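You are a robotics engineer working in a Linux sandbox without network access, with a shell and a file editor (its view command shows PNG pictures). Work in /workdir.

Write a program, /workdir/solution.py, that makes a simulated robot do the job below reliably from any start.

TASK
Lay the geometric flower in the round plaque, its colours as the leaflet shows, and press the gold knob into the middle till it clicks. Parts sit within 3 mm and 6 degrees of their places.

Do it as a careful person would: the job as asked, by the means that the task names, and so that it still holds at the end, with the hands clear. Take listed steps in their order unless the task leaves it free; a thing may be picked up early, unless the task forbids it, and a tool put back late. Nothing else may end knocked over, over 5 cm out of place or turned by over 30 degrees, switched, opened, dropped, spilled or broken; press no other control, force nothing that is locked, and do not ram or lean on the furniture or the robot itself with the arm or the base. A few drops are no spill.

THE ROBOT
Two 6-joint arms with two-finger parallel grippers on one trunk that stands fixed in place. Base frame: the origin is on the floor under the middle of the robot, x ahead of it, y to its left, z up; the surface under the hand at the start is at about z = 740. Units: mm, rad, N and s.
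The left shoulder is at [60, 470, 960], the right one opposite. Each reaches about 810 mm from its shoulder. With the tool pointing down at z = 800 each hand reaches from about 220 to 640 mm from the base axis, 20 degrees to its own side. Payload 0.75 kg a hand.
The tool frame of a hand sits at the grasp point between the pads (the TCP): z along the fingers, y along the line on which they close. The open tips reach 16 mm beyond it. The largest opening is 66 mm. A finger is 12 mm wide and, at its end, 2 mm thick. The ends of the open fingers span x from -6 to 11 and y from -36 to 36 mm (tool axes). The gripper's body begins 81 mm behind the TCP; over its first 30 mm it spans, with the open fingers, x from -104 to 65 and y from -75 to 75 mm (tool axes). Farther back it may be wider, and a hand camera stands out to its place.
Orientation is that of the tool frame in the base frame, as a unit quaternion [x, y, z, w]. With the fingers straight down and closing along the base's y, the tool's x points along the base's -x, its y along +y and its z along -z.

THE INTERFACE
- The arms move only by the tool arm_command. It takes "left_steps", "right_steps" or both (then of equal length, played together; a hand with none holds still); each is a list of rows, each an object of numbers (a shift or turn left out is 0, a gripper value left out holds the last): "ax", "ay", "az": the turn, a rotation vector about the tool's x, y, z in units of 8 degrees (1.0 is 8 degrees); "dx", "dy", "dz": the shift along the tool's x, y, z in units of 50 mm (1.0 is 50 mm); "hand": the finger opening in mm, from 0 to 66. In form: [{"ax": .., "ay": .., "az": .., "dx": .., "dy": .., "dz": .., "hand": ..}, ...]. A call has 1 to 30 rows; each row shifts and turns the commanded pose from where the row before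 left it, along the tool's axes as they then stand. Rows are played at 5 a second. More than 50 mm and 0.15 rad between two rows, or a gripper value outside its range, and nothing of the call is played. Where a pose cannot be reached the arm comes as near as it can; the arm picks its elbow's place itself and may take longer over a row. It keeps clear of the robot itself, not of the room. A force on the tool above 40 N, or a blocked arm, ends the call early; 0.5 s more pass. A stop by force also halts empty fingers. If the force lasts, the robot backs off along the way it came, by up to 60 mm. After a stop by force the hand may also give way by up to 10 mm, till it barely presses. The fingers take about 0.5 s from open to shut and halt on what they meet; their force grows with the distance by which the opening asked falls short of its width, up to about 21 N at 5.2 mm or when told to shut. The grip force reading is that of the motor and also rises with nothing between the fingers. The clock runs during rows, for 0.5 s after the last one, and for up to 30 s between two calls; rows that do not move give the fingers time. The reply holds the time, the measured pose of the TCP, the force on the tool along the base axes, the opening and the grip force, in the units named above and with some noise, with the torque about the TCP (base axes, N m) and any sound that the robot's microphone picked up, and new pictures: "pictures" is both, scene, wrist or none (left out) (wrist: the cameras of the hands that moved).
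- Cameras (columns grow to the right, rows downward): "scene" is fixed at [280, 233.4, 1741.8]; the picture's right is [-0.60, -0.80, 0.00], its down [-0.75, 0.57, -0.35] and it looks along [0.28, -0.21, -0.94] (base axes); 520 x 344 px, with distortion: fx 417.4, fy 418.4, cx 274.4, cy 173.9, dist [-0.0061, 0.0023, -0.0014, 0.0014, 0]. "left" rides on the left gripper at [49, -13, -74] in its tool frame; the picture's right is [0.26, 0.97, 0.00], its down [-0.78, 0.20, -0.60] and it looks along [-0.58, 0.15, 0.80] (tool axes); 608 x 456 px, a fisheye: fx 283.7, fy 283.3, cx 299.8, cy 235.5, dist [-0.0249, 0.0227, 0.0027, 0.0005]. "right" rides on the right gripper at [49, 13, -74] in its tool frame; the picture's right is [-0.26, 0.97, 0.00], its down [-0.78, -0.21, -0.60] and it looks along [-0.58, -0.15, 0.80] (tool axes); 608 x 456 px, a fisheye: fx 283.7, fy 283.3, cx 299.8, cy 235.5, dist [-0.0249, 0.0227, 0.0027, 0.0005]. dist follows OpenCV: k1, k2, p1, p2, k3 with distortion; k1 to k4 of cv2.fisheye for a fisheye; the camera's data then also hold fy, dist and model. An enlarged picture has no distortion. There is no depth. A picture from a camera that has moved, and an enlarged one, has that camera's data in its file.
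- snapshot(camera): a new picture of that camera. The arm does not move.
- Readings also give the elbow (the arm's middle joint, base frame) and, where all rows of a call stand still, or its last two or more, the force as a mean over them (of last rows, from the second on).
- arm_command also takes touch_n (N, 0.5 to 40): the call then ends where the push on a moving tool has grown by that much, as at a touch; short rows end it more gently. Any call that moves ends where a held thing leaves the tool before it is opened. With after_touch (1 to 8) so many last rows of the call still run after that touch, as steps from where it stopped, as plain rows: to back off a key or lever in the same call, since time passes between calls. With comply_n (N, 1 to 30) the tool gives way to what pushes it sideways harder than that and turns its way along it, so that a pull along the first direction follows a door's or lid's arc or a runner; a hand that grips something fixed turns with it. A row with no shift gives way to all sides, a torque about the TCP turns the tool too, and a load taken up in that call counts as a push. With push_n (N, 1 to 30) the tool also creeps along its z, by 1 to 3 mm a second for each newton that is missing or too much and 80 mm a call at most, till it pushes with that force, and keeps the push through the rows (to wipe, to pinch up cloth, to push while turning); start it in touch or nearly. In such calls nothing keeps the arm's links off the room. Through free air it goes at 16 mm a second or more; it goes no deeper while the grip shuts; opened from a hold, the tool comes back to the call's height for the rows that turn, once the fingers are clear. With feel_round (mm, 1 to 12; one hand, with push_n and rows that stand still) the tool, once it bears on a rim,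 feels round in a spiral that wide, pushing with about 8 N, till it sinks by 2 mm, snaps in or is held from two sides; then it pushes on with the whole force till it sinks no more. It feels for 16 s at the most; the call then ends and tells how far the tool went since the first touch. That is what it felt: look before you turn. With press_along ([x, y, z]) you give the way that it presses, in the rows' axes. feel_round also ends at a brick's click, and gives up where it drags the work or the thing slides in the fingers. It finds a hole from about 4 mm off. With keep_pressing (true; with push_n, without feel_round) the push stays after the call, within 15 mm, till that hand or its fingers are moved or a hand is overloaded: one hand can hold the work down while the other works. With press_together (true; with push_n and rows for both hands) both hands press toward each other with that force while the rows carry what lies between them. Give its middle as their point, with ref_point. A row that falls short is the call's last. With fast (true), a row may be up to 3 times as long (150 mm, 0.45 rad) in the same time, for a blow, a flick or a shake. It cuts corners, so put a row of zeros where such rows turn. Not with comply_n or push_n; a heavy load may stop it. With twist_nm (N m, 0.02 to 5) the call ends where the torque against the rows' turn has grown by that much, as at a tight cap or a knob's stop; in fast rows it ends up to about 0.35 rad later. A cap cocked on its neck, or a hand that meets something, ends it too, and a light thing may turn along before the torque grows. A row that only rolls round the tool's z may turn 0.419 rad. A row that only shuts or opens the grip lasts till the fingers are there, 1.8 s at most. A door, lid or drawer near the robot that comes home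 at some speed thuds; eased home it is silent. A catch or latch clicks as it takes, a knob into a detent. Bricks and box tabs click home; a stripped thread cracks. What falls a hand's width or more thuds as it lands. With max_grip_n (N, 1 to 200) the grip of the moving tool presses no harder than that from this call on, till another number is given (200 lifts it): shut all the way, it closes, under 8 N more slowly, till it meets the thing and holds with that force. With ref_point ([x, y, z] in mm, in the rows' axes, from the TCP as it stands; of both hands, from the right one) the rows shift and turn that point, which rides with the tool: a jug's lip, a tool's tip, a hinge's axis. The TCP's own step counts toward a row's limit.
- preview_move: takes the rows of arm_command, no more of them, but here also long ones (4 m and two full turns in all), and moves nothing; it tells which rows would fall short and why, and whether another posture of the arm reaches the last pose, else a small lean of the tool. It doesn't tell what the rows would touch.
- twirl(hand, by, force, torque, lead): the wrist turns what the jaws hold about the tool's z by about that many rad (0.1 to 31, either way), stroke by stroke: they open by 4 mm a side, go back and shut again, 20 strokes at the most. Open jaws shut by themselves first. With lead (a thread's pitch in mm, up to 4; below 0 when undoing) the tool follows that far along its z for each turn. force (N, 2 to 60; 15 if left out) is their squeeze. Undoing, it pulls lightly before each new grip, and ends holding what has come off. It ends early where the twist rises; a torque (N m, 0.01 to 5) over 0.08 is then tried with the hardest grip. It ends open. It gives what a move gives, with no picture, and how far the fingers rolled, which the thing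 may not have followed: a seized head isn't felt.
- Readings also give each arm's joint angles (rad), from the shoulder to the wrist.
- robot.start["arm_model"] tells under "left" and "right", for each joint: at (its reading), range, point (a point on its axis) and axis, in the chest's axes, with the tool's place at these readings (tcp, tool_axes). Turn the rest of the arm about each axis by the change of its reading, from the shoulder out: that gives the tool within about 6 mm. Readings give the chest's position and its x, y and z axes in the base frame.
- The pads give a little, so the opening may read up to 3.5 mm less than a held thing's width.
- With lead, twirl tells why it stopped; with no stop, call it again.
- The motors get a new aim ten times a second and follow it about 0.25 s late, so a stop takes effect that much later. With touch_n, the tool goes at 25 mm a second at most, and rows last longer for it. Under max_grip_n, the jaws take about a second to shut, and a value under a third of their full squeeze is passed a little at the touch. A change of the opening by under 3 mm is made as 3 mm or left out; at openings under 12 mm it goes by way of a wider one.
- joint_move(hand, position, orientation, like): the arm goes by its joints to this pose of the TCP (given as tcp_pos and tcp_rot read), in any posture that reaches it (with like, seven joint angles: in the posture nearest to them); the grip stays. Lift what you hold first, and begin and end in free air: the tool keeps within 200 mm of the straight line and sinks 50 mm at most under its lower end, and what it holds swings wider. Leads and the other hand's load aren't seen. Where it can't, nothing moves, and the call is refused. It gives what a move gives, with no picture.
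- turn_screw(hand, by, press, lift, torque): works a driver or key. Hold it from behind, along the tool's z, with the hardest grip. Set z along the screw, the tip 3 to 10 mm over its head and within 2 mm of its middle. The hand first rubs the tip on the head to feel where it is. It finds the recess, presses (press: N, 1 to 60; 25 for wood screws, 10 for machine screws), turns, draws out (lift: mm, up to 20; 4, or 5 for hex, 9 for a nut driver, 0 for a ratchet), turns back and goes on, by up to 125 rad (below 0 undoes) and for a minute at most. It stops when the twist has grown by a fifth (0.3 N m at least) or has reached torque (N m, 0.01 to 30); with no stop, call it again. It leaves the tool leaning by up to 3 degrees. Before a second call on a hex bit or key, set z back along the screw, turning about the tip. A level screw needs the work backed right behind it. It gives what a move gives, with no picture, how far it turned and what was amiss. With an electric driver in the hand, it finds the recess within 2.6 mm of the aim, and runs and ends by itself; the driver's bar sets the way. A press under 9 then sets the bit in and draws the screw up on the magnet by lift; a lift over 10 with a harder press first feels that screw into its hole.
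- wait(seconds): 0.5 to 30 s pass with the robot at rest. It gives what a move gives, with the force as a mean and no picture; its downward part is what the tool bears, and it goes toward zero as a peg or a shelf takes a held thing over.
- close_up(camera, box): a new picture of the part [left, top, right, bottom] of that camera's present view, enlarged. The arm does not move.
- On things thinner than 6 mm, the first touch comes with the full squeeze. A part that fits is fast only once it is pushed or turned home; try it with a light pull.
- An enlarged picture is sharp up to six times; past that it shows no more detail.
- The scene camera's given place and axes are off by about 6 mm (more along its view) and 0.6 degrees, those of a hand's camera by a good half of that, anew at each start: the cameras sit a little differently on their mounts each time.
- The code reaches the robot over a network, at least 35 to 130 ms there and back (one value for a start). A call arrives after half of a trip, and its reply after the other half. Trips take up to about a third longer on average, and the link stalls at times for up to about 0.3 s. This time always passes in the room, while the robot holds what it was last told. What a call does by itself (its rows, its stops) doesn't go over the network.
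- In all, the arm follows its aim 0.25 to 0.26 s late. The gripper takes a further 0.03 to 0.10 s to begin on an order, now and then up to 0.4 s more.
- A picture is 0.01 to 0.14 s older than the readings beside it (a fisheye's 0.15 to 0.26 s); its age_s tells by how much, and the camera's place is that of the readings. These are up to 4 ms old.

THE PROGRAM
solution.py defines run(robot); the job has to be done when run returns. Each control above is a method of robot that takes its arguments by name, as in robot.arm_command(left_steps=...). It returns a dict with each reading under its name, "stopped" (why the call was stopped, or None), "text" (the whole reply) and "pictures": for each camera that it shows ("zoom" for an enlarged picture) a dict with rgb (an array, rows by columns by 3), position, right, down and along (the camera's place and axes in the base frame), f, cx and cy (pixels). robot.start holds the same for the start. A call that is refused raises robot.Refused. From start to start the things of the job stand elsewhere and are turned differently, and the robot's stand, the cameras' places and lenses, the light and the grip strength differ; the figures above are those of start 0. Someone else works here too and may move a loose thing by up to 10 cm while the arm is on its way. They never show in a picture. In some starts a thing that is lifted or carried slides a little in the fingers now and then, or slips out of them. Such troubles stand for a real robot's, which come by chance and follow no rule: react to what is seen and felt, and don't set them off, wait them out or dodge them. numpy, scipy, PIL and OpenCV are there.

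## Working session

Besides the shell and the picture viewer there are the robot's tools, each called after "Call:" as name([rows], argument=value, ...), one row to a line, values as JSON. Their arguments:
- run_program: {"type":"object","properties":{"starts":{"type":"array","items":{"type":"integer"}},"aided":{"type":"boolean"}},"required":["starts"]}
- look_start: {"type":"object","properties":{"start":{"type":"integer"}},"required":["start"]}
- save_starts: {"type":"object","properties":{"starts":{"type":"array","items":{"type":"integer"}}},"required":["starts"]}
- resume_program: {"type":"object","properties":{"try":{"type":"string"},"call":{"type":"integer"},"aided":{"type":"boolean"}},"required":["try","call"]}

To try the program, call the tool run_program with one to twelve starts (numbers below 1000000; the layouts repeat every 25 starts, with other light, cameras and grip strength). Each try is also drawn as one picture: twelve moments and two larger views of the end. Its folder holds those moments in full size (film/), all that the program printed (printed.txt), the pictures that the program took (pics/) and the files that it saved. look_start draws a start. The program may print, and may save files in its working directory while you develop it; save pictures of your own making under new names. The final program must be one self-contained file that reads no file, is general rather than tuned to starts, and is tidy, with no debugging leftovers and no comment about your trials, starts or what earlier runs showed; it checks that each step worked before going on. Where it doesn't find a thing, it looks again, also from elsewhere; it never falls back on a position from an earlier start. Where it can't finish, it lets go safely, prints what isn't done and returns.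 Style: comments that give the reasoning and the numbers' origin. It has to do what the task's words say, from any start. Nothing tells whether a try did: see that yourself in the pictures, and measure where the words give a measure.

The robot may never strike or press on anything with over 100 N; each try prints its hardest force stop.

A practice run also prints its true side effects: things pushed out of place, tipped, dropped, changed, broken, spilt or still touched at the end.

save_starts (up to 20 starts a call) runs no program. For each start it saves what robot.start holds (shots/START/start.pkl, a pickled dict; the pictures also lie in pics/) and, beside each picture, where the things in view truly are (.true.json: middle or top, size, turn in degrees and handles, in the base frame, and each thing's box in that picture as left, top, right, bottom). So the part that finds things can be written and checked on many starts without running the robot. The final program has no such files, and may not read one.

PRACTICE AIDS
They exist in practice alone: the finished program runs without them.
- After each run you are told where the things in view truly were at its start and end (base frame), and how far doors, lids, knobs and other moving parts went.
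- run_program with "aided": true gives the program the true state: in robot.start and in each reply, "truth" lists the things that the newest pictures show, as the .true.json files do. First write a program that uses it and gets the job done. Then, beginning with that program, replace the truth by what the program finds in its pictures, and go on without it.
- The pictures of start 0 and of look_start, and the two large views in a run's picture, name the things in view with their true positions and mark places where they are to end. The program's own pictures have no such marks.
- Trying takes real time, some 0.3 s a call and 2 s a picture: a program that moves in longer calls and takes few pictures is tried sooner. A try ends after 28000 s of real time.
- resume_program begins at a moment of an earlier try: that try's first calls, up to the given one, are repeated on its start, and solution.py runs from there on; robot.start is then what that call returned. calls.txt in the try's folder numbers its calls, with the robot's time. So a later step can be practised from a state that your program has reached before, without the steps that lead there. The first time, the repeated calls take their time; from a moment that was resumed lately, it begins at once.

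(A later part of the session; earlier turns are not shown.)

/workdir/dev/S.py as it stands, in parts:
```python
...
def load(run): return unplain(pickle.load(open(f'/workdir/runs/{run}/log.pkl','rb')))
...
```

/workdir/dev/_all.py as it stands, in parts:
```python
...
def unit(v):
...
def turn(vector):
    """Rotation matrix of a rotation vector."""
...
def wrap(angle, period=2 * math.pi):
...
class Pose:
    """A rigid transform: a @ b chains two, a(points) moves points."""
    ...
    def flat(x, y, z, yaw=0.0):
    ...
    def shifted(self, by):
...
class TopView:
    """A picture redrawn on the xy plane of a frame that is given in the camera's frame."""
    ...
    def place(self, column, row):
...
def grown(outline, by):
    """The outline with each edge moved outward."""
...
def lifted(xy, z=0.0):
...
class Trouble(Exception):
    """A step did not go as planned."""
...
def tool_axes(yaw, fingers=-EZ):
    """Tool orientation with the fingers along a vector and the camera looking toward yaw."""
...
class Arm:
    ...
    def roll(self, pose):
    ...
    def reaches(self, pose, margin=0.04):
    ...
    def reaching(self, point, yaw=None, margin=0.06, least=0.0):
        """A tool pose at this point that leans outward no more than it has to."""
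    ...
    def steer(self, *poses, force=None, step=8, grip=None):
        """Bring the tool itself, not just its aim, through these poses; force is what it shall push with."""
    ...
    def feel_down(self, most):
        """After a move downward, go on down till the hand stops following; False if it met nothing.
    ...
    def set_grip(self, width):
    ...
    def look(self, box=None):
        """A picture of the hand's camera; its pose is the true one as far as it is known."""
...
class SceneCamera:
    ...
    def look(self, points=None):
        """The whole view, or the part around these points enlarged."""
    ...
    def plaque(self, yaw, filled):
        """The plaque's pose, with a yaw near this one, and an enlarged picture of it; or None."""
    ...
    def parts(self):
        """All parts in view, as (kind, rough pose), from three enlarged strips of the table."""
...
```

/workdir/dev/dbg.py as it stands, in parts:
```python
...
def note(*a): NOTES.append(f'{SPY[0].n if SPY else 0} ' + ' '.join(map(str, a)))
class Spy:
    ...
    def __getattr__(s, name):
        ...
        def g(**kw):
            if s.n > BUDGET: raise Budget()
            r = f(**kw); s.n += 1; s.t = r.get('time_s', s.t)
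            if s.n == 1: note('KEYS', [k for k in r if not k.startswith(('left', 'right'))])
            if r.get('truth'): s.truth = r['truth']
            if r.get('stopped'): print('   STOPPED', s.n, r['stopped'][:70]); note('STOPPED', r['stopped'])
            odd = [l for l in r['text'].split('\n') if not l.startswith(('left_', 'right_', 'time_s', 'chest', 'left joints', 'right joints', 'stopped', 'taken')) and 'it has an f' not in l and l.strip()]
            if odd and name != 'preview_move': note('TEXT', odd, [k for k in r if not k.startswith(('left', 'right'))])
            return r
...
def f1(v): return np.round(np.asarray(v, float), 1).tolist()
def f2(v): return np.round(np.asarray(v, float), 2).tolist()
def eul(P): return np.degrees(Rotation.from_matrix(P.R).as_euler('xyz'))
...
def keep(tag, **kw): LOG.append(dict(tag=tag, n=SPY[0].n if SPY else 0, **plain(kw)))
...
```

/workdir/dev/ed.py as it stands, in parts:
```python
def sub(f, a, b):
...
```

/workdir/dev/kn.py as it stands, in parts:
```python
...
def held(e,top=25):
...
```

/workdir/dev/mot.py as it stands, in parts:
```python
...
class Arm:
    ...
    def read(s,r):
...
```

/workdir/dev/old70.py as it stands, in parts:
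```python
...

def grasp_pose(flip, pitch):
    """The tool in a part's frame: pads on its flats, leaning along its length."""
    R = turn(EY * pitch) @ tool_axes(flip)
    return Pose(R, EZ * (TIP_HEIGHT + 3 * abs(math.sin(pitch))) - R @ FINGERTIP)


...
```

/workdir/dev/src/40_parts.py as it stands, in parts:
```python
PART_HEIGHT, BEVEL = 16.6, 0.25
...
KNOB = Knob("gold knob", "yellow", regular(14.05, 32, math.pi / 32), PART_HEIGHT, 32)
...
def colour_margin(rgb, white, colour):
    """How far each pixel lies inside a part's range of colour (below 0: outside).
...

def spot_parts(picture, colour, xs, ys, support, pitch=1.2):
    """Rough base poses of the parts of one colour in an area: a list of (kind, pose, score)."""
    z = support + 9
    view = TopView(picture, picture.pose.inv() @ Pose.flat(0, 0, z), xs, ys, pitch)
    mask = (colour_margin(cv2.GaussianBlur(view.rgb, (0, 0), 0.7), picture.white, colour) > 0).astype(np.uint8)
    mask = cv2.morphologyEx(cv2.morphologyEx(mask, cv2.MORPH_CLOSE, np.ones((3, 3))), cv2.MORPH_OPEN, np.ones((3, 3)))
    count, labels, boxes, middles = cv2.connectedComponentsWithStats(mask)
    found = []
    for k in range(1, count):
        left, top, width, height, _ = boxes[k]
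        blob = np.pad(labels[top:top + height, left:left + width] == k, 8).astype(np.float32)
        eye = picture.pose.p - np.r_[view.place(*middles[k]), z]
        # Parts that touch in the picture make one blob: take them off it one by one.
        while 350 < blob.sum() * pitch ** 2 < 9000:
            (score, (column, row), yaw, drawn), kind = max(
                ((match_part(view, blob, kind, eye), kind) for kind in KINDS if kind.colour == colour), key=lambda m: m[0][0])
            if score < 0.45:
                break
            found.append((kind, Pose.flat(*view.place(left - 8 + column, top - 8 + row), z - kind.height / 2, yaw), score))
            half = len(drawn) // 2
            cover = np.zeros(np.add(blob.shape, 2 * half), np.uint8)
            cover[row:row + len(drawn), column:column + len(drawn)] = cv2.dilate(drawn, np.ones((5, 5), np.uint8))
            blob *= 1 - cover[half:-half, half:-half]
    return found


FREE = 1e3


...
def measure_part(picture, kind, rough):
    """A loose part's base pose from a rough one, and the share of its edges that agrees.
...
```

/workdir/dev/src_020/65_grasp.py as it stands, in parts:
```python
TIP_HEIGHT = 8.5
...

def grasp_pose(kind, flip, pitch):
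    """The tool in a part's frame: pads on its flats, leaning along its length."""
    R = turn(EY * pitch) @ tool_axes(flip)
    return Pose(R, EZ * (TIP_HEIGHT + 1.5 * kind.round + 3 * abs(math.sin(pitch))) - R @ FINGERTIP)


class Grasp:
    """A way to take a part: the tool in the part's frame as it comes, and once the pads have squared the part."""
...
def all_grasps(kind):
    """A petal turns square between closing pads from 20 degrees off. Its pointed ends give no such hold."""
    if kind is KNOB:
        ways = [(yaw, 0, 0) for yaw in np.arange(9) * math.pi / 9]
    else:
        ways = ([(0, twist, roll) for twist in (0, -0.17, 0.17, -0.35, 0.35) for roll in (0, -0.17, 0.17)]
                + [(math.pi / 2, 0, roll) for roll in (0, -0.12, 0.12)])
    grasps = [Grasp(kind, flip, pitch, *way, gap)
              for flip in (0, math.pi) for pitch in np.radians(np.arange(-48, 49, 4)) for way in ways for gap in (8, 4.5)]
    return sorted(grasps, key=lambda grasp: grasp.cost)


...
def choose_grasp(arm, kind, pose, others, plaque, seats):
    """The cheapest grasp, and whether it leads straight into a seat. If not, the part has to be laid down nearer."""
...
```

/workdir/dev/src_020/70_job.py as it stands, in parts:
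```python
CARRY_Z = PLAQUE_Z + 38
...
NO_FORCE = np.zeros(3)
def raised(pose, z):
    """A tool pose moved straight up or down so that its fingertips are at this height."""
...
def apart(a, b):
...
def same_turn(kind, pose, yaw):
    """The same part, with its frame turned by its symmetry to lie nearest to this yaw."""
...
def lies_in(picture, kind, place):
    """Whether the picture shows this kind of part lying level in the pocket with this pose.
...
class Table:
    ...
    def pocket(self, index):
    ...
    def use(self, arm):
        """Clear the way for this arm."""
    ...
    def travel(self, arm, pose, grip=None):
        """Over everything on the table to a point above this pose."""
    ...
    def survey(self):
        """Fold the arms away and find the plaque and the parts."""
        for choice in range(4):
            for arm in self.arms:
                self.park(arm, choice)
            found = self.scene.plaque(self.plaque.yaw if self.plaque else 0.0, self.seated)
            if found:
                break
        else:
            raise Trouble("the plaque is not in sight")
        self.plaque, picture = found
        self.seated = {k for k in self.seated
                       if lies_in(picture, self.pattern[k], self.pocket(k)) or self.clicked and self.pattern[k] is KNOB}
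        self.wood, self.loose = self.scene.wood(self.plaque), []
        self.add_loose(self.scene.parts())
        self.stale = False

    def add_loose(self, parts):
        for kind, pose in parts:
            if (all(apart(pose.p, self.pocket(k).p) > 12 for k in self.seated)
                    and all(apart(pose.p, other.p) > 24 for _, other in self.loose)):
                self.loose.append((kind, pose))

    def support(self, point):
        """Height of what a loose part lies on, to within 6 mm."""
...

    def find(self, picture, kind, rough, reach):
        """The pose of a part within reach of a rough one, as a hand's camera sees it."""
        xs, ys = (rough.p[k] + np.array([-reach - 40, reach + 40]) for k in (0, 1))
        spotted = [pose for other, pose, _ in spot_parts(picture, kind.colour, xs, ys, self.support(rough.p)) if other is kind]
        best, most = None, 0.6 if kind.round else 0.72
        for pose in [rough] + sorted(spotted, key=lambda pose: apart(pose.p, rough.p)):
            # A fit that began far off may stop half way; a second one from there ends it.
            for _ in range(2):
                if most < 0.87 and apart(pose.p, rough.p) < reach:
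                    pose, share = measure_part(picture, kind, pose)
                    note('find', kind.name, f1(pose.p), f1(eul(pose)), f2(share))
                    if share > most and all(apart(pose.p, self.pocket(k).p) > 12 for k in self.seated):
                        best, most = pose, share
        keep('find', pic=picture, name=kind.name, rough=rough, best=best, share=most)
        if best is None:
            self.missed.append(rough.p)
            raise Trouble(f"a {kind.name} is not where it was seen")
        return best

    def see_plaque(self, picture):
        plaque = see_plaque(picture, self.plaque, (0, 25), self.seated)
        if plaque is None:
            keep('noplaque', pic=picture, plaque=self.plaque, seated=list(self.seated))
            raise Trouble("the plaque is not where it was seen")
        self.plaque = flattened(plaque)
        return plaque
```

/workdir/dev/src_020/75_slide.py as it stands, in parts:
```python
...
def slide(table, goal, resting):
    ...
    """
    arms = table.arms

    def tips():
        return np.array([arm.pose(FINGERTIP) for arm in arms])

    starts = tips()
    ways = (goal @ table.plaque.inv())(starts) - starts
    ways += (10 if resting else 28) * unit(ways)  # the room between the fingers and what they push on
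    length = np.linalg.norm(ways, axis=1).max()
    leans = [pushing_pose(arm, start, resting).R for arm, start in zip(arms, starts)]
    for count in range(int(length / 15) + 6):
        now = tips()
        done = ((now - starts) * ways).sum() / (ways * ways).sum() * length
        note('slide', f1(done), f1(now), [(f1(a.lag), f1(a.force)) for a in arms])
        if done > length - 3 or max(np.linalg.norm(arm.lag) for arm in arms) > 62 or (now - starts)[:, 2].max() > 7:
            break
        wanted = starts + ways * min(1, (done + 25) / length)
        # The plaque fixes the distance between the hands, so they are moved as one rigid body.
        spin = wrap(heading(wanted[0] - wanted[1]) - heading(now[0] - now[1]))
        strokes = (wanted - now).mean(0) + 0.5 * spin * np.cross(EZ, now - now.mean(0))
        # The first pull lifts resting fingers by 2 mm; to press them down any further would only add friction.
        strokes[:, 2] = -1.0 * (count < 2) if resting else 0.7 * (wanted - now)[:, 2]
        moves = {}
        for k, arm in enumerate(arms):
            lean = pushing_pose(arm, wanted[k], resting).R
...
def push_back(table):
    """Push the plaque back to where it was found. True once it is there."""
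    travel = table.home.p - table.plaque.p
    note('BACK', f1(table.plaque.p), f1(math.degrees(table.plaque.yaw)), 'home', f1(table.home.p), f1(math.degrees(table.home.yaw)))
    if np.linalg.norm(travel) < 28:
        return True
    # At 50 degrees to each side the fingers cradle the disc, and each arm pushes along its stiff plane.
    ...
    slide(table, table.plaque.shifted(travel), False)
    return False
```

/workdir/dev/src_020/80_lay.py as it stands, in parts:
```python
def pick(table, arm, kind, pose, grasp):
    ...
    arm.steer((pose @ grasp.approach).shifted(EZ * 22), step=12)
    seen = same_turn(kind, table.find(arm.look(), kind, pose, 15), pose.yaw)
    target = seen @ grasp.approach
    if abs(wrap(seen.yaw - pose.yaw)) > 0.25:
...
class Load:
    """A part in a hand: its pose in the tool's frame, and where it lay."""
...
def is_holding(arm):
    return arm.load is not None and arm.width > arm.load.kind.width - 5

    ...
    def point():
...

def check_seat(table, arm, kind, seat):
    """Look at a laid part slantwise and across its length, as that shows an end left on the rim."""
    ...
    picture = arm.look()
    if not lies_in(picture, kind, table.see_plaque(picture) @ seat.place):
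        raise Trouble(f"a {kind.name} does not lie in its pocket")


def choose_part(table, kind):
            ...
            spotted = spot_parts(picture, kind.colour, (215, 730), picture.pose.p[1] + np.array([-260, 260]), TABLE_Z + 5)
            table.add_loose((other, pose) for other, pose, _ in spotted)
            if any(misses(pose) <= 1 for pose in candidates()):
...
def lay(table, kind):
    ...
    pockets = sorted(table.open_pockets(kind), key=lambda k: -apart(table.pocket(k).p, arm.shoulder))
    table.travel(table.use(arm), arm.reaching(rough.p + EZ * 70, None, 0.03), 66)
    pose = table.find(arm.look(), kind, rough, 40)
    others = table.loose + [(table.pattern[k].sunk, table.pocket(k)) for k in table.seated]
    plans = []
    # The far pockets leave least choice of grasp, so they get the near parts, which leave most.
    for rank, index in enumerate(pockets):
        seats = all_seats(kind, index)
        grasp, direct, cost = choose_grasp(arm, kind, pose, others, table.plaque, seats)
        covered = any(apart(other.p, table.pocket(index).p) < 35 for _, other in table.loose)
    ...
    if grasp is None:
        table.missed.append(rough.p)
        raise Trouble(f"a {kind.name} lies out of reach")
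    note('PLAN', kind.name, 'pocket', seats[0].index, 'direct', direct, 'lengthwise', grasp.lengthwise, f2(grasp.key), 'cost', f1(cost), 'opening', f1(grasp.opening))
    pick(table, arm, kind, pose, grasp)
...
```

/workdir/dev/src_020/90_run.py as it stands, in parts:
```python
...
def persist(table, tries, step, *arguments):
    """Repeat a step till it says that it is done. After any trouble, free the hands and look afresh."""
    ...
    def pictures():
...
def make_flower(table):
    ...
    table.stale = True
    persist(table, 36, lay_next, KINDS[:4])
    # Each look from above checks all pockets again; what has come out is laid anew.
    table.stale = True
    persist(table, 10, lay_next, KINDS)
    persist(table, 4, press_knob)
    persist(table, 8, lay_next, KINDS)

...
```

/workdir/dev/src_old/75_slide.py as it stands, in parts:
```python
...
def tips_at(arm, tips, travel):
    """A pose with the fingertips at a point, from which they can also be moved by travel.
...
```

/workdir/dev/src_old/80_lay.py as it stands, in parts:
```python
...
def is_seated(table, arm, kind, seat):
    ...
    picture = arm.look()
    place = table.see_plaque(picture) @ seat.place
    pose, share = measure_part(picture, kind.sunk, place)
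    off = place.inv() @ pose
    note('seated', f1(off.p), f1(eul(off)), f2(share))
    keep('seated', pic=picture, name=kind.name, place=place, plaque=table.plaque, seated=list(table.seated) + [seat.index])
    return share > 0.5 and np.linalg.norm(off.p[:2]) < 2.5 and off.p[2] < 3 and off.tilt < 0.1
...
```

View /workdir/dev/m.png

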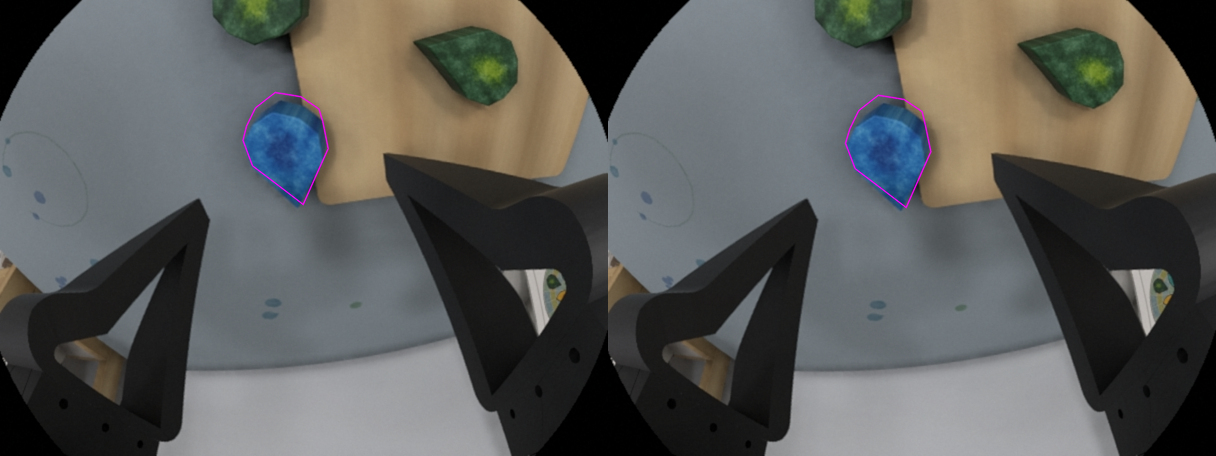

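```bash
cd /workdir/dev; python3 - <<'E'
from ed import sub
# grasps of the knob
sub('65_grasp.py','EZ * (TIP_HEIGHT + 1.5 * kind.round + 3 * abs(math.sin(pitch)))','EZ * (TIP_HEIGHT + 3 * abs(math.sin(pitch)))')
sub('65_grasp.py','def grasp_pose(kind, flip, pitch):','def grasp_pose(flip, pitch):')
p='src/65_grasp.py'; s=open(p).read().replace('grasp_pose(kind, flip, pitch)','grasp_pose(flip, pitch)'); open(p,'w').write(s)
sub('65_grasp.py','''    if kind is KNOB:
        ways = [(yaw, 0, 0) for yaw in np.arange(9) * math.pi / 9]
    else:
''','''    flips, pitches = (0, math.pi), np.radians(np.arange(-48, 49, 4))
    if kind is KNOB:
        # The camera is kept 25 degrees or more off the knob's axis, so that the rim shows how it is held.
        ways, flips, pitches = [(yaw, 0, 0) for yaw in np.arange(18) * math.pi / 9], (0,), pitches[pitches < 0.1]
    else:
''')
sub('65_grasp.py','''    grasps = [Grasp(kind, flip, pitch, *way, gap)
              for flip in (0, math.pi) for pitch in np.radians(np.arange(-48, 49, 4)) for way in ways for gap in (8, 4.5)]
''','''    grasps = [Grasp(kind, flip, pitch, *way, gap) for flip in flips for pitch in pitches for way in ways for gap in (8, 4.5)]
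''')
# colour mask shared
sub('40_parts.py','''def spot_parts(''','''def colour_mask(view, white, colour):
    mask = (colour_margin(cv2.GaussianBlur(view.rgb, (0, 0), 0.7), white, colour) > 0).astype(np.uint8)
    return cv2.morphologyEx(cv2.morphologyEx(mask, cv2.MORPH_CLOSE, np.ones((3, 3))), cv2.MORPH_OPEN, np.ones((3, 3)))


def spot_parts(''')
sub('40_parts.py','''    mask = (colour_margin(cv2.GaussianBlur(view.rgb, (0, 0), 0.7), picture.white, colour) > 0).astype(np.uint8)
    mask = cv2.morphologyEx(cv2.morphologyEx(mask, cv2.MORPH_CLOSE, np.ones((3, 3))), cv2.MORPH_OPEN, np.ones((3, 3)))
    count, labels, boxes, middles = cv2.connectedComponentsWithStats(mask)
''','''    count, labels, boxes, middles = cv2.connectedComponentsWithStats(colour_mask(view, picture.white, colour))
''')
sub('40_parts.py','''FREE = 1e3
''','''def find_patch(pictures, colour, point, known):
    """The patch of a colour nearest to a point that is none of the known parts: (middle, yaw, width), or None.

    What two pictures from different sides both show in a level plane is a thing's cross-section there.
    """
    plane, mask = Pose.flat(*point), 1
    for picture in pictures:
        view = TopView(picture, picture.pose.inv() @ plane, (-70, 70), (-70, 70), 1.0)
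        mask = mask * colour_mask(view, picture.white, colour)
    for kind, pose in known:
        outline = plane.inv()(pose(lifted(grown(kind.outline, 3))))[:, :2]
        cv2.fillConvexPoly(mask, np.int32(outline - view.corner), 0)
    patches = [cv2.minAreaRect(contour) for contour in cv2.findContours(mask, cv2.RETR_EXTERNAL, cv2.CHAIN_APPROX_SIMPLE)[0]
               if cv2.contourArea(contour) > 220]
    if not patches:
        return None
    middle, (length, width), degrees = min(patches, key=lambda patch: np.linalg.norm(view.place(*patch[0])))
    return point + np.r_[view.place(*middle), 0], math.radians(degrees + 90 * (width > length)), min(length, width)


FREE = 1e3
''')
sub('70_job.py','self.add_loose(self.scene.parts())','self.add_loose(self.scene.parts(), picture.pose.p)')
sub('70_job.py','''    def add_loose(self, parts):
        for kind, pose in parts:
''','''    def add_loose(self, parts, eye):
        """Note parts that were spotted as if on a board. On the plaque they are 15 mm higher, so nearer to the eye."""
        for kind, pose in parts:
            view = eye - pose(EZ * kind.height / 2)
            higher = pose.shifted(view * 15 / view[2])
            if apart(higher.p, self.plaque.p) < PLAQUE_RADIUS:
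                pose = higher
''')
s=open('src/70_job.py').read()
old=s[s.index('    def find('):s.index('    def see_plaque')]
sub('70_job.py',old,'''    def known_parts(self):
        return self.loose + [(self.pattern[k].sunk, self.pocket(k)) for k in self.seated]

    def find(self, picture, kind, rough, reach):
        """The pose of a part within reach of a rough one, as a hand's camera sees it; or None."""
        xs, ys = (rough.p[k] + np.array([-reach - 40, reach + 40]) for k in (0, 1))
        spotted = [pose for other, pose, _ in spot_parts(picture, kind.colour, xs, ys, self.support(rough.p)) if other is kind]
        best, most = None, 0.55
        for pose in [rough] + sorted(spotted, key=lambda pose: apart(pose.p, rough.p)):
            # A fit that began far off may stop half way; a second one from there ends it.
            for _ in range(1 if kind.round else 2):
                if most < 0.78 + 0.09 * (not kind.round) and apart(pose.p, rough.p) < reach:
                    pose, share = measure_part(picture, kind, pose)
                    note('find', kind.name, f1(pose.p), f1(eul(pose)), f2(share))
                    # A free tilt lets a wrong fit match more edge, so it has to show more.
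                    share -= 0.17 * (pose.tilt > 0.06)
                    if share > most and all(apart(pose.p, self.pocket(k).p) > 12 for k in self.seated):
                        best, most = pose, share
        keep('find', pic=picture, name=kind.name, rough=rough, best=best, share=most)
        return best

    def miss(self, kind, place, what):
        """The trouble to raise when a part can't be taken here; next time another one is tried first."""
        self.missed.append(place)
        return Trouble(f"a {kind.name} {what}")

''')
sub('80_lay.py','''    seen = same_turn(kind, table.find(arm.look(), kind, pose, 15), pose.yaw)
''','''    seen = table.find(arm.look(), kind, pose, 15)
    if seen is None:
        raise table.miss(kind, pose.p, "is not where it was seen")
    seen = same_turn(kind, seen, pose.yaw)
''')
sub('80_lay.py','return arm.load is not None and arm.width > arm.load.kind.width - 5','return arm.load is not None and arm.width > 10')
sub('80_lay.py','''            table.add_loose((other, pose) for other, pose, _ in spotted)''','''            table.add_loose([(other, pose) for other, pose, _ in spotted], picture.pose.p)''')
sub('80_lay.py','''    table.travel(table.use(arm), arm.reaching(rough.p + EZ * 70, None, 0.03), 66)
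    pose = table.find(arm.look(), kind, rough, 40)
    others = table.loose + [(table.pattern[k].sunk, table.pocket(k)) for k in table.seated]
    plans = []
''','''    pictures = []
    for aside in (0, 1.3 * np.sign(arm.shoulder[1])):
        table.travel(table.use(arm), arm.reaching(rough.p + EZ * 70, arm.bearing(rough.p) + aside, 0.03), 66)
        pictures.append(arm.look())
        pose = table.find(pictures[-1], kind, rough, 40)
        if pose:
            break
    else:
        take_askew(table, arm, kind, rough, pictures)
        lay_flat(table, arm)
        return
    plans = []
''')
sub('80_lay.py','choose_grasp(arm, kind, pose, others, table.plaque, seats)','choose_grasp(arm, kind, pose, table.known_parts(), table.plaque, seats)')
sub('80_lay.py','''        table.missed.append(rough.p)
        raise Trouble(f"a {kind.name} lies out of reach")
''','''        raise table.miss(kind, rough.p, "lies out of reach")
''')
sub('80_lay.py','''    if not lies_in(picture, kind, table.see_plaque(picture) @ seat.place):
        raise Trouble(f"a {kind.name} does not lie in its pocket")
''','''    place = table.see_plaque(picture) @ seat.place
    # With one side on the hole's rim, the knob leans by 12 degrees or more.
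    if not lies_in(picture, kind, place) or kind.round and (place.inv() @ measure_part(picture, kind.sunk, place)[0]).tilt > 0.12:
        raise Trouble(f"a {kind.name} does not lie in its pocket")
''')
sub('80_lay.py','''def check_seat(''','''def take_askew(table, arm, kind, rough, pictures):
    """Take a part that lies on its side or leans on something, across the narrow way of its patch of colour."""
    floor = table.support(rough.p)
    patch = find_patch(pictures, kind.colour, np.r_[rough.p[:2], floor + 10], table.known_parts())
    keep('patch', pics=pictures, name=kind.name, rough=rough, patch=patch)
    trouble = table.miss(kind, rough.p, "is not where it was seen")
    if patch is None:
        raise trouble
    middle, yaw, width = patch
    bearing = arm.bearing(middle)
    target = arm.tips_at(np.r_[middle[:2], floor + 9], bearing + wrap(yaw - bearing, math.pi), 0.03)
    note('ASKEW', kind.name, f1(middle), f1(math.degrees(yaw)), f1(width))
    table.travel(arm, target, min(66, width + 22))
    arm.steer(target.shifted(EZ * 32))
    arm.steer(target.shifted(EZ * 16))
    if arm.feel_down(16):
        arm.steer(arm.pose.shifted(EZ * 2), force=NO_FORCE)
    arm.set_grip(0)
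    note('width', arm.width)
    arm.load = Load(kind, target.inv() @ Pose.flat(*middle[:2], floor, yaw), rough)
    if not is_holding(arm):
        raise trouble
    arm.steer(raised(arm.pose, CARRY_Z + 10), step=12)


def lay_flat(table, arm):
    """Set such a part down on the bare table, where it can be found again lying flat.

    Held by its faces, it is let go at a lean of 43 degrees: a petal on its side tips over from 34 degrees on.
    """
    lean = 0.75 if arm.width < PART_HEIGHT + 4 else 0.0

    def is_clear(tool):
        low = [point for point in tool(GRIPPER_BODY) if point[2] < TABLE_Z + 50]
        return (arm.reaches(tool, 0.15) and arm.reaches(raised(tool, CARRY_Z + 10), 0.15)
                and all(apart(point, table.plaque.p) > PLAQUE_RADIUS + 30 for point in low)
                and all(apart(point, pose.p) > 60 for point in low for _, pose in table.loose))

    tools = (Pose(tool_axes(arm.bearing(spot) + spin) @ turn(EX * side * lean), spot + EZ * 8) @ Pose(p=-FINGERTIP)
             for spot in free_spots(table, arm) for spin in SPINS for side in (1, -1))
    tool = next(filter(is_clear, tools), None)
    if tool is None:
        raise Trouble("there is no room to lay a part down")
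    note('LAY FLAT', f1(tool(FINGERTIP)), lean, f1(eul(tool)), f1(math.degrees(arm.roll(tool))))
    arm.steer(raised(tool, CARRY_Z + 10), step=30)
    arm.steer(tool.shifted(EZ * 24))
    arm.feel_down(26)
    arm.steer(arm.pose, force=NO_FORCE)
    arm.set_grip(min(66, arm.width + 9))
    arm.load = None
    arm.steer(arm.pose @ Pose(p=-35 * EZ))
    table.stale = True


def check_seat(''')
sub('75_slide.py','''    ways += (10 if resting else 28) * unit(ways)  # the room between the fingers and what they push on
''','''    ways += 10 * unit(ways)  # the room between the fingers and what they push on
    # Pushing runs along the arms' stiff planes, where long strokes would drive the force up to the robot's stop.
    stroke = 25 if resting else 11
''')
sub('75_slide.py','for count in range(int(length / 15) + 6):','for count in range(int(1.7 * length / stroke) + 6):')
sub('75_slide.py','(done + 25) / length','(done + stroke) / length')
sub('75_slide.py','if np.linalg.norm(travel) < 28:','if np.linalg.norm(travel) < 35:')
sub('90_run.py','persist(table, 36, lay_next','persist(table, 45, lay_next')
sub('90_run.py','persist(table, 10, lay_next','persist(table, 14, lay_next')
sub('dbg.py' if 0 else '90_run.py','persist(table, 8, lay_next','persist(table, 8, lay_next')
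s=open('dbg.py').read()
s=s.replace("'stopped', 'taken'))","'stopped', 'taken', 'stops so far', 'force stops so far'))")
open('dbg.py','w').write(s)
E
grep -m2 "stops so far" ../runs/020_start8/notes.txt | cut -c1-200; python3 build.py 99 dbg.py; python3 und.py; cat ed.py
```

```text
463 TEXT ['stops so far: 1, the hardest at 40 N'] ['stopped', 'text', 'time_s', 'chest position', 'chest axes', 'stops so far', 'stopped in row 1 (left hand)', 'pictures']
464 TEXT ['stops so far: 1, the hardest at 40 N'] ['stopped', 'text', 'time_s', 'chest position', 'chest axes', 'stops so far', 'pictures']
undefined set() | unknown attrs {'BALL', 'DOME', 'RING'} | unused ['truth']
def sub(f, a, b):
    p='/workdir/dev/src/'+f; s=open(p).read(); assert s.count(a)==1,(f,s.count(a),a); open(p,'w').write(s.replace(a,b))
```

Call:
run_program(starts=[4,10,3,9])

```text
start 4: the program ran to its end; ended at 903 s after 553 calls; force stops 0; side effects: none; picture: runs/022_start4/film.png
truly, at the start (base frame, mm): round plaque middle [488.0, -53.0, 751.0], turned 1.0 degrees; yellow petal middle [478.0, 269.0, 754.0], turned 7.0 degrees; teal petal middle [478.0, 205.0, 754.0], turned -5.0 degrees; yellow petal middle [587.0, 310.0, 754.0], turned -110.0 degrees; teal petal middle [478.0, 141.0, 754.0], turned 3.0 degrees; yellow petal middle [569.0, 117.0, 754.0], turned -3.0 degrees; teal petal middle [551.0, 209.0, 754.0], turned -63.0 degrees; blue petal middle [503.0, -251.0, 754.0], turned 7.0 degrees; green petal middle [503.0, -315.0, 754.0], turned 175.0 degrees; blue petal middle [638.0, -247.0, 754.0], turned 44.0 degrees; green petal middle [670.0, -411.0, 753.0], turned 92.0 degrees; blue petal middle [581.0, -418.0, 754.0], turned -126.0 degrees; green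 petal middle [458.0, -404.0, 754.0], turned -71.0 degrees; gold knob middle [640.0, 108.0, 756.0], turned 145.0 degrees; wide petal board middle [548.0, -315.0, 743.0], turned -90.0 degrees; slim petal board middle [548.0, 205.0, 743.0], turned -90.0 degrees
truly, at the end (base frame, mm): round plaque middle [475.0, -49.0, 751.0], turned -2.0 degrees; yellow petal middle [447.0, -92.0, 765.0], turned -122.0 degrees; teal petal middle [499.0, -94.0, 765.0], turned -62.0 degrees; yellow petal middle [526.0, -50.0, 765.0], turned 180.0 degrees; teal petal middle [422.0, -48.0, 764.0], turned -2.0 degrees; yellow petal middle [450.0, -2.0, 765.0], turned 118.0 degrees; teal petal middle [502.0, -4.0, 765.0], turned 58.0 degrees; blue petal middle [552.0, -6.0, 765.0], turned 28.0 degrees; green petal middle [549.0, -94.0, 765.0], turned -32.0 degrees; blue petal middle [472.0, -136.0, 765.0], turned -92.0 degrees; green petal middle [397.0, -90.0, 765.0], turned -152.0 degrees; blue petal middle [400.0, -3.0, 765.0], turned 149.0 degrees; green petal middle [477.0, 40.0, 765.0], turned 88.0 degrees; gold knob middle [475.0, -49.0, 767.0], turned 127.0 degrees; wide petal board middle [548.0, -315.0, 743.0], turned -90.0 degrees
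The flower is laid and the knob has clicked.
calls 553 t 901.1

start 10: the program ran to its end; ended at 839 s after 535 calls; force stops 0; side effects: none; picture: runs/022_start10/film.png
truly, at the start (base frame, mm): round plaque middle [558.0, 45.0, 751.0], turned -93.0 degrees; yellow petal middle [477.0, 364.0, 754.0], turned 9.0 degrees; teal petal middle [478.0, 300.0, 754.0], turned -3.0 degrees; yellow petal middle [546.0, 363.0, 754.0], turned -100.0 degrees; teal petal middle [480.0, 236.0, 754.0], turned 5.0 degrees; yellow petal middle [626.0, 223.0, 754.0], turned 122.0 degrees; teal petal middle [564.0, 302.0, 754.0], turned 6.0 degrees; blue petal middle [503.0, -151.0, 754.0], turned 7.0 degrees; green petal middle [514.0, -284.0, 754.0], turned 175.0 degrees; blue petal middle [657.0, -173.0, 754.0], turned 111.0 degrees; green petal middle [436.0, -320.0, 753.0], turned -168.0 degrees; blue petal middle [629.0, -328.0, 752.0], turned 163.0 degrees; green petal middle [490.0, -207.0, 754.0], turned 170.0 degrees; gold knob middle [629.0, 314.0, 756.0], turned 175.0 degrees; wide petal board middle [548.0, -215.0, 743.0], turned -90.0 degrees; slim petal board middle [548.0, 301.0, 743.0], turned -88.0 degrees
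truly, at the end (base frame, mm): round plaque middle [548.0, 45.0, 751.0], turned -93.0 degrees; yellow petal middle [545.0, -7.0, 765.0], turned -93.0 degrees; teal petal middle [591.0, 17.0, 765.0], turned -34.0 degrees; yellow petal middle [593.0, 69.0, 765.0], turned -153.0 degrees; teal petal middle [501.0, 21.0, 765.0], turned 27.0 degrees; yellow petal middle [503.0, 73.0, 765.0], turned -34.0 degrees; teal petal middle [550.0, 97.0, 765.0], turned -93.0 degrees; blue petal middle [459.0, 49.0, 765.0], turned 177.0 degrees; green petal middle [634.0, 41.0, 765.0], turned -3.0 degrees; blue petal middle [595.0, 119.0, 765.0], turned 57.0 degrees; green petal middle [507.0, 123.0, 764.0], turned 117.0 degrees; blue petal middle [588.0, -33.0, 765.0], turned -63.0 degrees; green petal middle [500.0, -29.0, 765.0], turned -123.0 degrees; gold knob middle [548.0, 45.0, 767.0], turned 143.0 degrees; slim petal board middle [548.0, 302.0, 743.0], turned -88.0 degrees
The flower is laid and the knob has clicked.
calls 535 t 837.0

start 3: the program ran to its end; ended at 948 s after 599 calls; force stops 1, the hardest at 40 N; side effects: none; picture: runs/022_start3/film.png
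truly, at the start (base frame, mm): round plaque middle [558.0, -5.0, 751.0], turned -90.0 degrees; yellow petal middle [463.0, 347.0, 754.0], turned -38.0 degrees; teal petal middle [478.0, 255.0, 754.0], turned -5.0 degrees; yellow petal middle [533.0, 342.0, 754.0], turned 108.0 degrees; teal petal middle [488.0, 165.0, 754.0], turned 14.0 degrees; yellow petal middle [583.0, 173.0, 754.0], turned -88.0 degrees; teal petal middle [586.0, 295.0, 754.0], turned -105.0 degrees; blue petal middle [669.0, -324.0, 753.0], turned 149.0 degrees; green petal middle [433.0, -377.0, 752.0], turned 98.0 degrees; blue petal middle [621.0, -190.0, 754.0], turned -158.0 degrees; green petal middle [496.0, -265.0, 754.0], turned 18.0 degrees; blue petal middle [582.0, -378.0, 752.0], turned 68.0 degrees; green petal middle [494.0, -172.0, 754.0], turned 22.0 degrees; gold knob middle [644.0, 362.0, 755.0], turned -53.0 degrees; wide petal board middle [548.0, -265.0, 743.0], turned -90.0 degrees; slim petal board middle [548.0, 255.0, 743.0], turned -90.0 degrees
truly, at the end (base frame, mm): round plaque middle [552.0, -6.0, 751.0], turned -91.0 degrees; yellow petal middle [551.0, -58.0, 765.0], turned 89.0 degrees; teal petal middle [596.0, -33.0, 765.0], turned -32.0 degrees; yellow petal middle [597.0, 19.0, 765.0], turned 31.0 degrees; teal petal middle [506.0, -32.0, 765.0], turned -150.0 degrees; yellow petal middle [507.0, 20.0, 765.0], turned -32.0 degrees; teal petal middle [552.0, 46.0, 765.0], turned 89.0 degrees; blue petal middle [463.0, -5.0, 765.0], turned 179.0 degrees; green petal middle [639.0, -8.0, 764.0], turned -1.0 degrees; blue petal middle [594.0, -83.0, 764.0], turned -61.0 degrees; green petal middle [509.0, 70.0, 765.0], turned 119.0 degrees; blue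 petal middle [597.0, 68.0, 765.0], turned 59.0 degrees; green petal middle [506.0, -82.0, 765.0], turned -121.0 degrees; gold knob middle [552.0, -6.0, 767.0], turned -85.0 degrees
   STOPPED 552 stopped in row 5 (left hand): the force on the tool passed its limit a
Looking again: stopped in row 5 (left hand): the force on the tool passed its limit at 40 N (the readings are from after the stop); the commanded pose is now the measured one
The flower is laid and the knob has clicked.
calls 599 t 946.8

start 9: the program ran to its end; ended at 916 s after 594 calls; force stops 0; side effects: none; picture: runs/022_start9/film.png
truly, at the start (base frame, mm): round plaque middle [558.0, 45.0, 751.0], turned -90.0 degrees; yellow petal middle [472.0, 364.0, 754.0], turned 10.0 degrees; teal petal middle [476.0, 300.0, 754.0], turned -2.0 degrees; yellow petal middle [563.0, 247.0, 754.0], turned 121.0 degrees; teal petal middle [479.0, 236.0, 754.0], turned 6.0 degrees; yellow petal middle [634.0, 303.0, 754.0], turned 126.0 degrees; teal petal middle [553.0, 353.0, 754.0], turned 93.0 degrees; blue petal middle [659.0, -330.0, 752.0], turned 105.0 degrees; green petal middle [530.0, -250.0, 754.0], turned -168.0 degrees; blue petal middle [594.0, -175.0, 754.0], turned 134.0 degrees; green petal middle [509.0, -128.0, 754.0], turned -55.0 degrees; blue petal middle [420.0, -315.0, 752.0], turned 4.0 degrees; green petal middle [628.0, -250.0, 754.0], turned 162.0 degrees; gold knob middle [627.0, 416.0, 754.0], turned 67.0 degrees; slim petal board middle [546.0, 304.0, 743.0], turned -87.0 degrees; wide petal board middle [548.0, -215.0, 743.0], turned -90.0 degrees
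truly, at the end (base frame, mm): round plaque middle [548.0, 43.0, 751.0], turned -92.0 degrees; yellow petal middle [546.0, -9.0, 765.0], turned -92.0 degrees; teal petal middle [592.0, 16.0, 765.0], turned 147.0 degrees; yellow petal middle [594.0, 67.0, 765.0], turned 29.0 degrees; teal petal middle [502.0, 18.0, 765.0], turned -152.0 degrees; yellow petal middle [504.0, 70.0, 765.0], turned -32.0 degrees; teal petal middle [549.0, 95.0, 765.0], turned -91.0 degrees; blue petal middle [594.0, 117.0, 765.0], turned 58.0 degrees; green petal middle [635.0, 41.0, 765.0], turned -2.0 degrees; blue petal middle [461.0, 46.0, 765.0], turned 178.0 degrees; green petal middle [507.0, 120.0, 765.0], turned 119.0 degrees; blue petal middle [589.0, -34.0, 765.0], turned -62.0 degrees; green petal middle [501.0, -32.0, 765.0], turned -122.0 degrees; gold knob middle [548.0, 43.0, 767.0], turned -26.0 degrees; slim petal board middle [546.0, 304.0, 743.0], turned -87.0 degrees
The flower is laid and the knob has clicked.
calls 594 t 914.6
```

```bash
cd /workdir/dev; cat > summ.py <<'E'
import sys,glob,re
for d in sorted(glob.glob(f'/workdir/runs/{sys.argv[1]}_start*')):
    L=open(d+'/notes.txt').read().split('\n')
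    c=lambda w:sum(w in l for l in L)
    print(d[-11:],'plans',c(' PLAN '),'level',c(' level '),'dips',sum(' dip ' in l and ' dip ' not in p for p,l in zip(L,L[1:])),'putdown',c('PUT DOWN'),'askew',c('ASKEW'),'draw',c(' fingers ')//2, 'press',[l.split()[2] for l in L if ' press ' in l][-1:])
    for l in L:
        if 'TROUBLE' in l or ' TEXT ' in l and 'snap' not in l: print('    ',l[:150])
E
python3 summ.py 022; for r in 4 3; do echo == $r; awk '/BACK/{f=1} f' ../runs/022_start$r/notes.txt | grep "BACK\|slide\|fingers\|STOPPED" | cut -c1-200 | awk 'NR<4 || NR%2==0' | head -16; done
```

```text
022_start10 plans 14 level 14 dips 14 putdown 1 askew 0 draw 2 press ['23']
/022_start3 plans 15 level 13 dips 16 putdown 2 askew 0 draw 3 press ['13']
     552 TROUBLE stopped in row 5 (left hand): the force on the tool passed its limit at 40 N (the readings are from after the stop); the commanded pose is
/022_start4 plans 14 level 13 dips 13 putdown 1 askew 1 draw 2 press ['23']
/022_start9 plans 14 level 17 dips 18 putdown 1 askew 0 draw 2 press ['13']
== 4
517 BACK [364.1, -13.9, 762.0] 3.5 home [481.9, -58.5, 762.0] 2.3
525 fingers [0.1, 0.6, -10.6] [0.6, -4.4, 5.9] 0.0
529 fingers [0.2, 1.2, -10.4] [0.9, 1.7, 5.6] 0.2
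529 slide 0.0 [[299.4, 110.4, 751.1], [252.6, -95.8, 752.1]] [([0.6, -4.4, 5.9], [0.0, -0.1, 2.3]), ([0.9, 1.7, 5.6], [-0.4, 0.5, 1.4])]
531 slide 16.9 [[314.2, 107.4, 750.0], [268.7, -106.4, 750.1]] [([-5.1, -0.3, 3.2], [-6.2, 7.3, 6.5]), ([-3.4, -1.5, 2.2], [-1.9, -2.6, 0.5])]
533 slide 27.5 [[329.3, 104.8, 750.2], [274.9, -107.7, 751.6]] [([-12.8, 3.1, 2.1], [-14.5, 15.4, 10.6]), ([-16.5, 3.0, 1.2], [-6.8, -4.5, 2.7])]
535 slide 46.9 [[350.8, 97.6, 750.6], [290.1, -113.2, 753.0]] [([-7.1, 4.9, 1.1], [-12.6, 13.6, 6.4]), ([-24.5, 8.7, 2.3], [-13.1, -4.1, 5.2])]
537 slide 70.1 [[370.6, 89.3, 751.4], [313.5, -122.1, 753.3]] [([-2.6, 5.3, 1.8], [-8.1, 10.4, 6.2]), ([-25.2, 10.8, 3.9], [-12.9, -6.7, 9.7])]
539 slide 87.2 [[381.4, 83.1, 752.1], [333.5, -130.7, 753.0]] [([-9.7, 7.1, 3.9], [-17.4, 21.1, 15.7]), ([-27.1, 11.3, 5.1], [-16.9, -9.0, 15.1])]
541 slide 113.0 [[410.4, 75.7, 752.0], [354.8, -135.9, 752.9]] [([-0.7, 8.7, 5.1], [-14.3, 17.6, 11.9]), ([-26.1, 15.0, 6.1], [-16.6, -6.1, 14.6])]
543 slide 134.4 [[431.8, 67.6, 752.1], [373.4, -143.3, 752.7]] [([5.6, 12.2, 6.5], [-13.5, 18.1, 13.7]), ([-29.6, 21.1, 6.9], [-18.1, -5.4, 16.0])]
== 3
526 BACK [360.3, -13.7, 762.0] 30.8 home [563.8, -11.2, 762.0] 29.9
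534 fingers [1.6, -2.2, -11.3] [2.6, -5.5, 3.8] 0.1
538 fingers [-1.3, -1.5, -12.4] [2.2, 1.9, 4.8] 0.5
538 slide 0.0 [[270.7, 89.6, 749.0], [268.6, -121.6, 749.9]] [([2.6, -5.5, 3.8], [0.9, -0.7, 1.7]), ([2.2, 1.9, 4.8], [-0.9, 0.5, 2.2])]
540 slide 15.7 [[282.4, 93.6, 747.0], [288.3, -124.2, 749.1]] [([-8.0, -1.2, 0.4], [-7.5, 8.2, 5.2]), ([0.3, 0.2, 3.0], [-1.6, -2.6, 0.8])]
542 slide 30.4 [[301.8, 93.9, 747.4], [298.4, -124.2, 749.5]] [([-15.0, -0.7, -1.9], [-10.7, 10.3, 5.5]), ([-7.1, 1.0, 2.4], [-6.0, -6.9, 6.7])]
544 slide 48.6 [[323.4, 93.7, 748.8], [313.3, -123.8, 750.0]] [([-13.5, 0.0, -2.2], [-12.7, 11.4, 6.2]), ([-16.1, 2.6, 2.1], [-12.5, -10.2, 8.2])]
546 slide 75.4 [[349.6, 95.3, 750.4], [340.4, -122.2, 750.0]] [([-5.9, 2.7, -1.0], [-8.8, 9.0, 2.7]), ([-14.5, 5.5, 2.3], [-11.8, -9.9, 8.5])]
548 slide 99.0 [[365.6, 89.4, 750.5], [371.8, -127.9, 750.1]] [([-8.5, -0.8, 1.0], [-10.4, 10.7, 8.6]), ([-8.5, 2.6, 2.5], [-9.6, -8.5, 6.7])]
550 slide 116.5 [[383.0, 92.1, 750.5], [389.4, -125.4, 750.0]] [([-17.3, -7.7, 3.1], [-15.7, 11.7, 14.8]), ([-8.5, -4.0, 2.5], [-14.8, -14.5, 10.7])]
552 STOPPED stopped in row 5 (left hand): the force on the tool passed its limit at 40 N (the readings are from after the stop); the commanded pose is now the measured one
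573 fingers [0.5, -0.6, -10.8] [-3.5, -6.2, 7.4] 0.1
577 slide 0.0 [[384.5, 88.2, 750.5], [388.1, -124.4, 750.0]] [([-3.5, -6.2, 7.4], [0.8, -1.1, 1.5]), ([-1.3, 2.0, 4.0], [-0.6, -0.3, 1.7])]
579 slide 15.2 [[398.0, 90.4, 748.9], [405.1, -125.5, 748.8]] [([-12.1, -4.9, 3.6], [-5.6, 3.1, 3.1]), ([-6.0, 0.4, 0.8], [-6.5, -5.7, 2.4])]
581 slide 31.0 [[414.4, 89.2, 749.4], [420.4, -126.1, 749.3]] [([-19.4, -7.8, 2.3], [-13.2, 11.3, 5.3]), ([-10.6, -1.6, -0.3], [-13.5, -11.5, 7.6])]
583 slide 52.1 [[437.0, 92.5, 750.2], [439.6, -122.9, 749.6]] [([-19.3, -7.9, 1.9], [-14.6, 11.2, 5.6]), ([-12.7, -1.6, -1.0], [-13.0, -11.0, 6.0])]
```

```bash
cd /workdir/dev; for r in 4 10 3 9; do echo == $r; awk '/find gold/{f=1} /BACK/{f=0} f' ../runs/022_start$r/notes.txt | grep "knob\|held\|half\|level\|press\|snap\|pick\|dome" | grep -v seated | cut -c1-130; done
```

```text
== 4
470 find gold knob [632.9, 102.1, 745.6] [-0.4, 0.9, -0.0] 0.82
470 PLAN gold knob pocket 12 direct True lengthwise False [0.0, -0.56] cost 0.9 opening 44.1
474 find gold knob [632.7, 102.7, 745.6] [0.9, 1.0, 0.1] 0.74
474 find gold knob [632.7, 102.6, 745.6] [0.9, 1.0, -0.0] 0.74
476 pick err [-1.3, -1.1, -0.5]
480 held [3.5, 0.6, 26.1] [2.2, 0.6, -0.9] [0.3, -2.1, -0.4] 0.85
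483 held [3.6, 0.4, 26.0] [-0.2, -0.2, 0.1] [-0.2, 0.1, 0.4] 0.87
487 half  [1.4, 0.4, -4.6] [1.4, 0.4, -3.6] [-0.0, 4.2, -0.0] [3.1, -5.9, -3.5]
488 level [1.0, 0.5, -5.1] [-0.1, -0.2, -0.0] [4.8, -6.1, -2.7]
498 dome [0.1, 0.0, -0.3] [-2.7, 3.7, 6.0]
499 press 8 [0.2, 0.0, -0.4] [-2.9, 4.8, 10.9] 0
500 press 13 [-0.1, 0.2, -0.3] [0.0, -0.4, 4.5] 0
501 press 18 [-0.0, 0.1, -0.4] [0.9, 0.3, 7.5] 0
502 TEXT ['heard: snap'] ['stopped', 'text', 'time_s', 'chest position', 'chest axes', 'heard', 'pictures']
502 press 23 [0.2, 0.9, -1.5] [-3.4, 5.3, 19.8] 1
== 10
442 find gold knob [637.3, 317.6, 744.3] [-0.4, -0.0, 0.0] 0.83
442 PLAN gold knob pocket 12 direct True lengthwise False [0.0, -0.14] cost 0.1 opening 44.0
446 find gold knob [637.7, 317.7, 744.0] [-0.1, -1.4, -0.0] 0.83
448 pick err [-0.1, -1.3, -0.6]
452 held [0.2, 0.1, 24.3] [0.9, 0.1, 0.1] [-0.1, -0.8, 0.2] 0.76
455 held [0.3, 0.0, 24.2] [-0.1, -0.1, 0.1] [-0.1, 0.3, 0.2] 0.76
461 half  [1.5, 0.1, -6.3] [1.5, 0.1, -5.3] [0.1, 4.2, 0.2] [2.9, -5.3, -2.0]
462 level [1.4, -0.1, -5.2] [-0.3, -0.5, 0.1] [5.3, -8.3, -1.7]
472 dome [0.7, -0.5, 0.5] [-0.5, 1.7, 6.4]
473 press 8 [0.8, -0.6, 0.5] [-1.4, 3.5, 9.4] 0
474 press 13 [0.5, -0.4, 0.5] [-0.4, 1.3, 9.9] 0
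475 press 18 [0.7, -0.5, 0.4] [-0.6, 1.1, 17.4] 0
476 TEXT ['heard: snap'] ['stopped', 'text', 'time_s', 'chest position', 'chest axes', 'heard', 'pictures']
476 press 23 [0.6, -0.0, -0.4] [1.3, -0.4, 21.2] 1
== 3
478 find gold knob [647.6, 358.9, 755.1] [29.8, -4.8, -2.4] 0.51
478 find gold knob [654.0, 350.5, 742.3] [-20.0, -1.0, 0.1] 0.87
478 PLAN gold knob pocket 12 direct True lengthwise False [0.0, -0.14] cost 0.1 opening 44.0
482 find gold knob [653.2, 350.3, 743.4] [-21.3, -1.5, 0.2] 0.8
482 find gold knob [653.1, 350.3, 743.4] [-21.3, -1.4, 0.2] 0.8
484 pick err [-2.5, -0.6, -3.6]
485 pick err [0.2, -0.0, -1.9]
489 held [0.2, 0.3, 23.0] [0.8, 0.3, 0.2] [-0.2, 1.3, 0.5] 0.77
493 held [0.3, 0.2, 22.9] [-0.0, -0.1, 0.0] [-0.4, -0.1, 0.9] 0.8
498 half  [1.5, 0.6, -6.6] [1.6, 0.6, -5.5] [0.2, 4.2, -0.2] [3.7, -7.7, -2.7]
499 level [1.5, 0.7, -6.4] [0.1, 0.1, 0.1] [3.9, -7.3, -1.0]
509 dome [0.5, 0.2, -1.5] [2.9, -2.7, 7.3]
510 press 8 [0.7, 0.1, -1.5] [-3.1, 5.4, 10.0] 0
511 TEXT ['heard: snap'] ['stopped', 'text', 'time_s', 'chest position', 'chest axes', 'heard', 'pictures']
511 press 13 [0.4, 0.7, -2.3] [-1.3, 2.8, 14.1] 1
== 9
502 find gold knob [640.5, 400.6, 743.8] [-17.2, -1.0, 0.1] 0.8
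502 find gold knob [640.5, 400.6, 743.7] [-17.2, -1.0, 0.5] 0.8
502 PLAN gold knob pocket 12 direct True lengthwise False [0.0, -0.07] cost 0.0 opening 44.0
506 find gold knob [640.5, 400.3, 745.0] [-17.7, -1.2, -0.3] 0.86
506 find gold knob [640.3, 400.3, 745.2] [-17.8, -0.9, -0.4] 0.84
508 pick err [0.4, -1.5, 0.5]
512 held [1.0, 0.3, 24.3] [0.0, 0.3, 0.4] [-0.9, -0.5, 1.2] 0.62
516 held [1.0, 0.2, 24.2] [-0.0, -0.0, 0.1] [-0.0, -0.0, 0.0] 0.69
521 half  [1.9, -0.3, -1.7] [2.0, -0.3, -0.6] [0.3, 4.3, -0.1] [3.1, -2.9, 1.5]
522 half  [1.1, -0.0, -5.8] [1.2, 0.0, -4.8] [0.1, 4.0, -0.1] [4.4, -5.0, 0.3]
523 level [0.8, -0.2, -5.0] [0.0, -0.2, 0.1] [5.0, -6.2, -0.9]
533 dome [0.5, 0.6, 0.2] [-0.4, 2.3, 7.6]
534 press 8 [0.6, 0.6, 0.0] [-1.0, 0.1, 13.1] 0
535 TEXT ['heard: snap'] ['stopped', 'text', 'time_s', 'chest position', 'chest axes', 'heard', 'pictures']
535 press 13 [0.3, 1.4, -0.5] [0.1, 2.0, 14.9] 1
```

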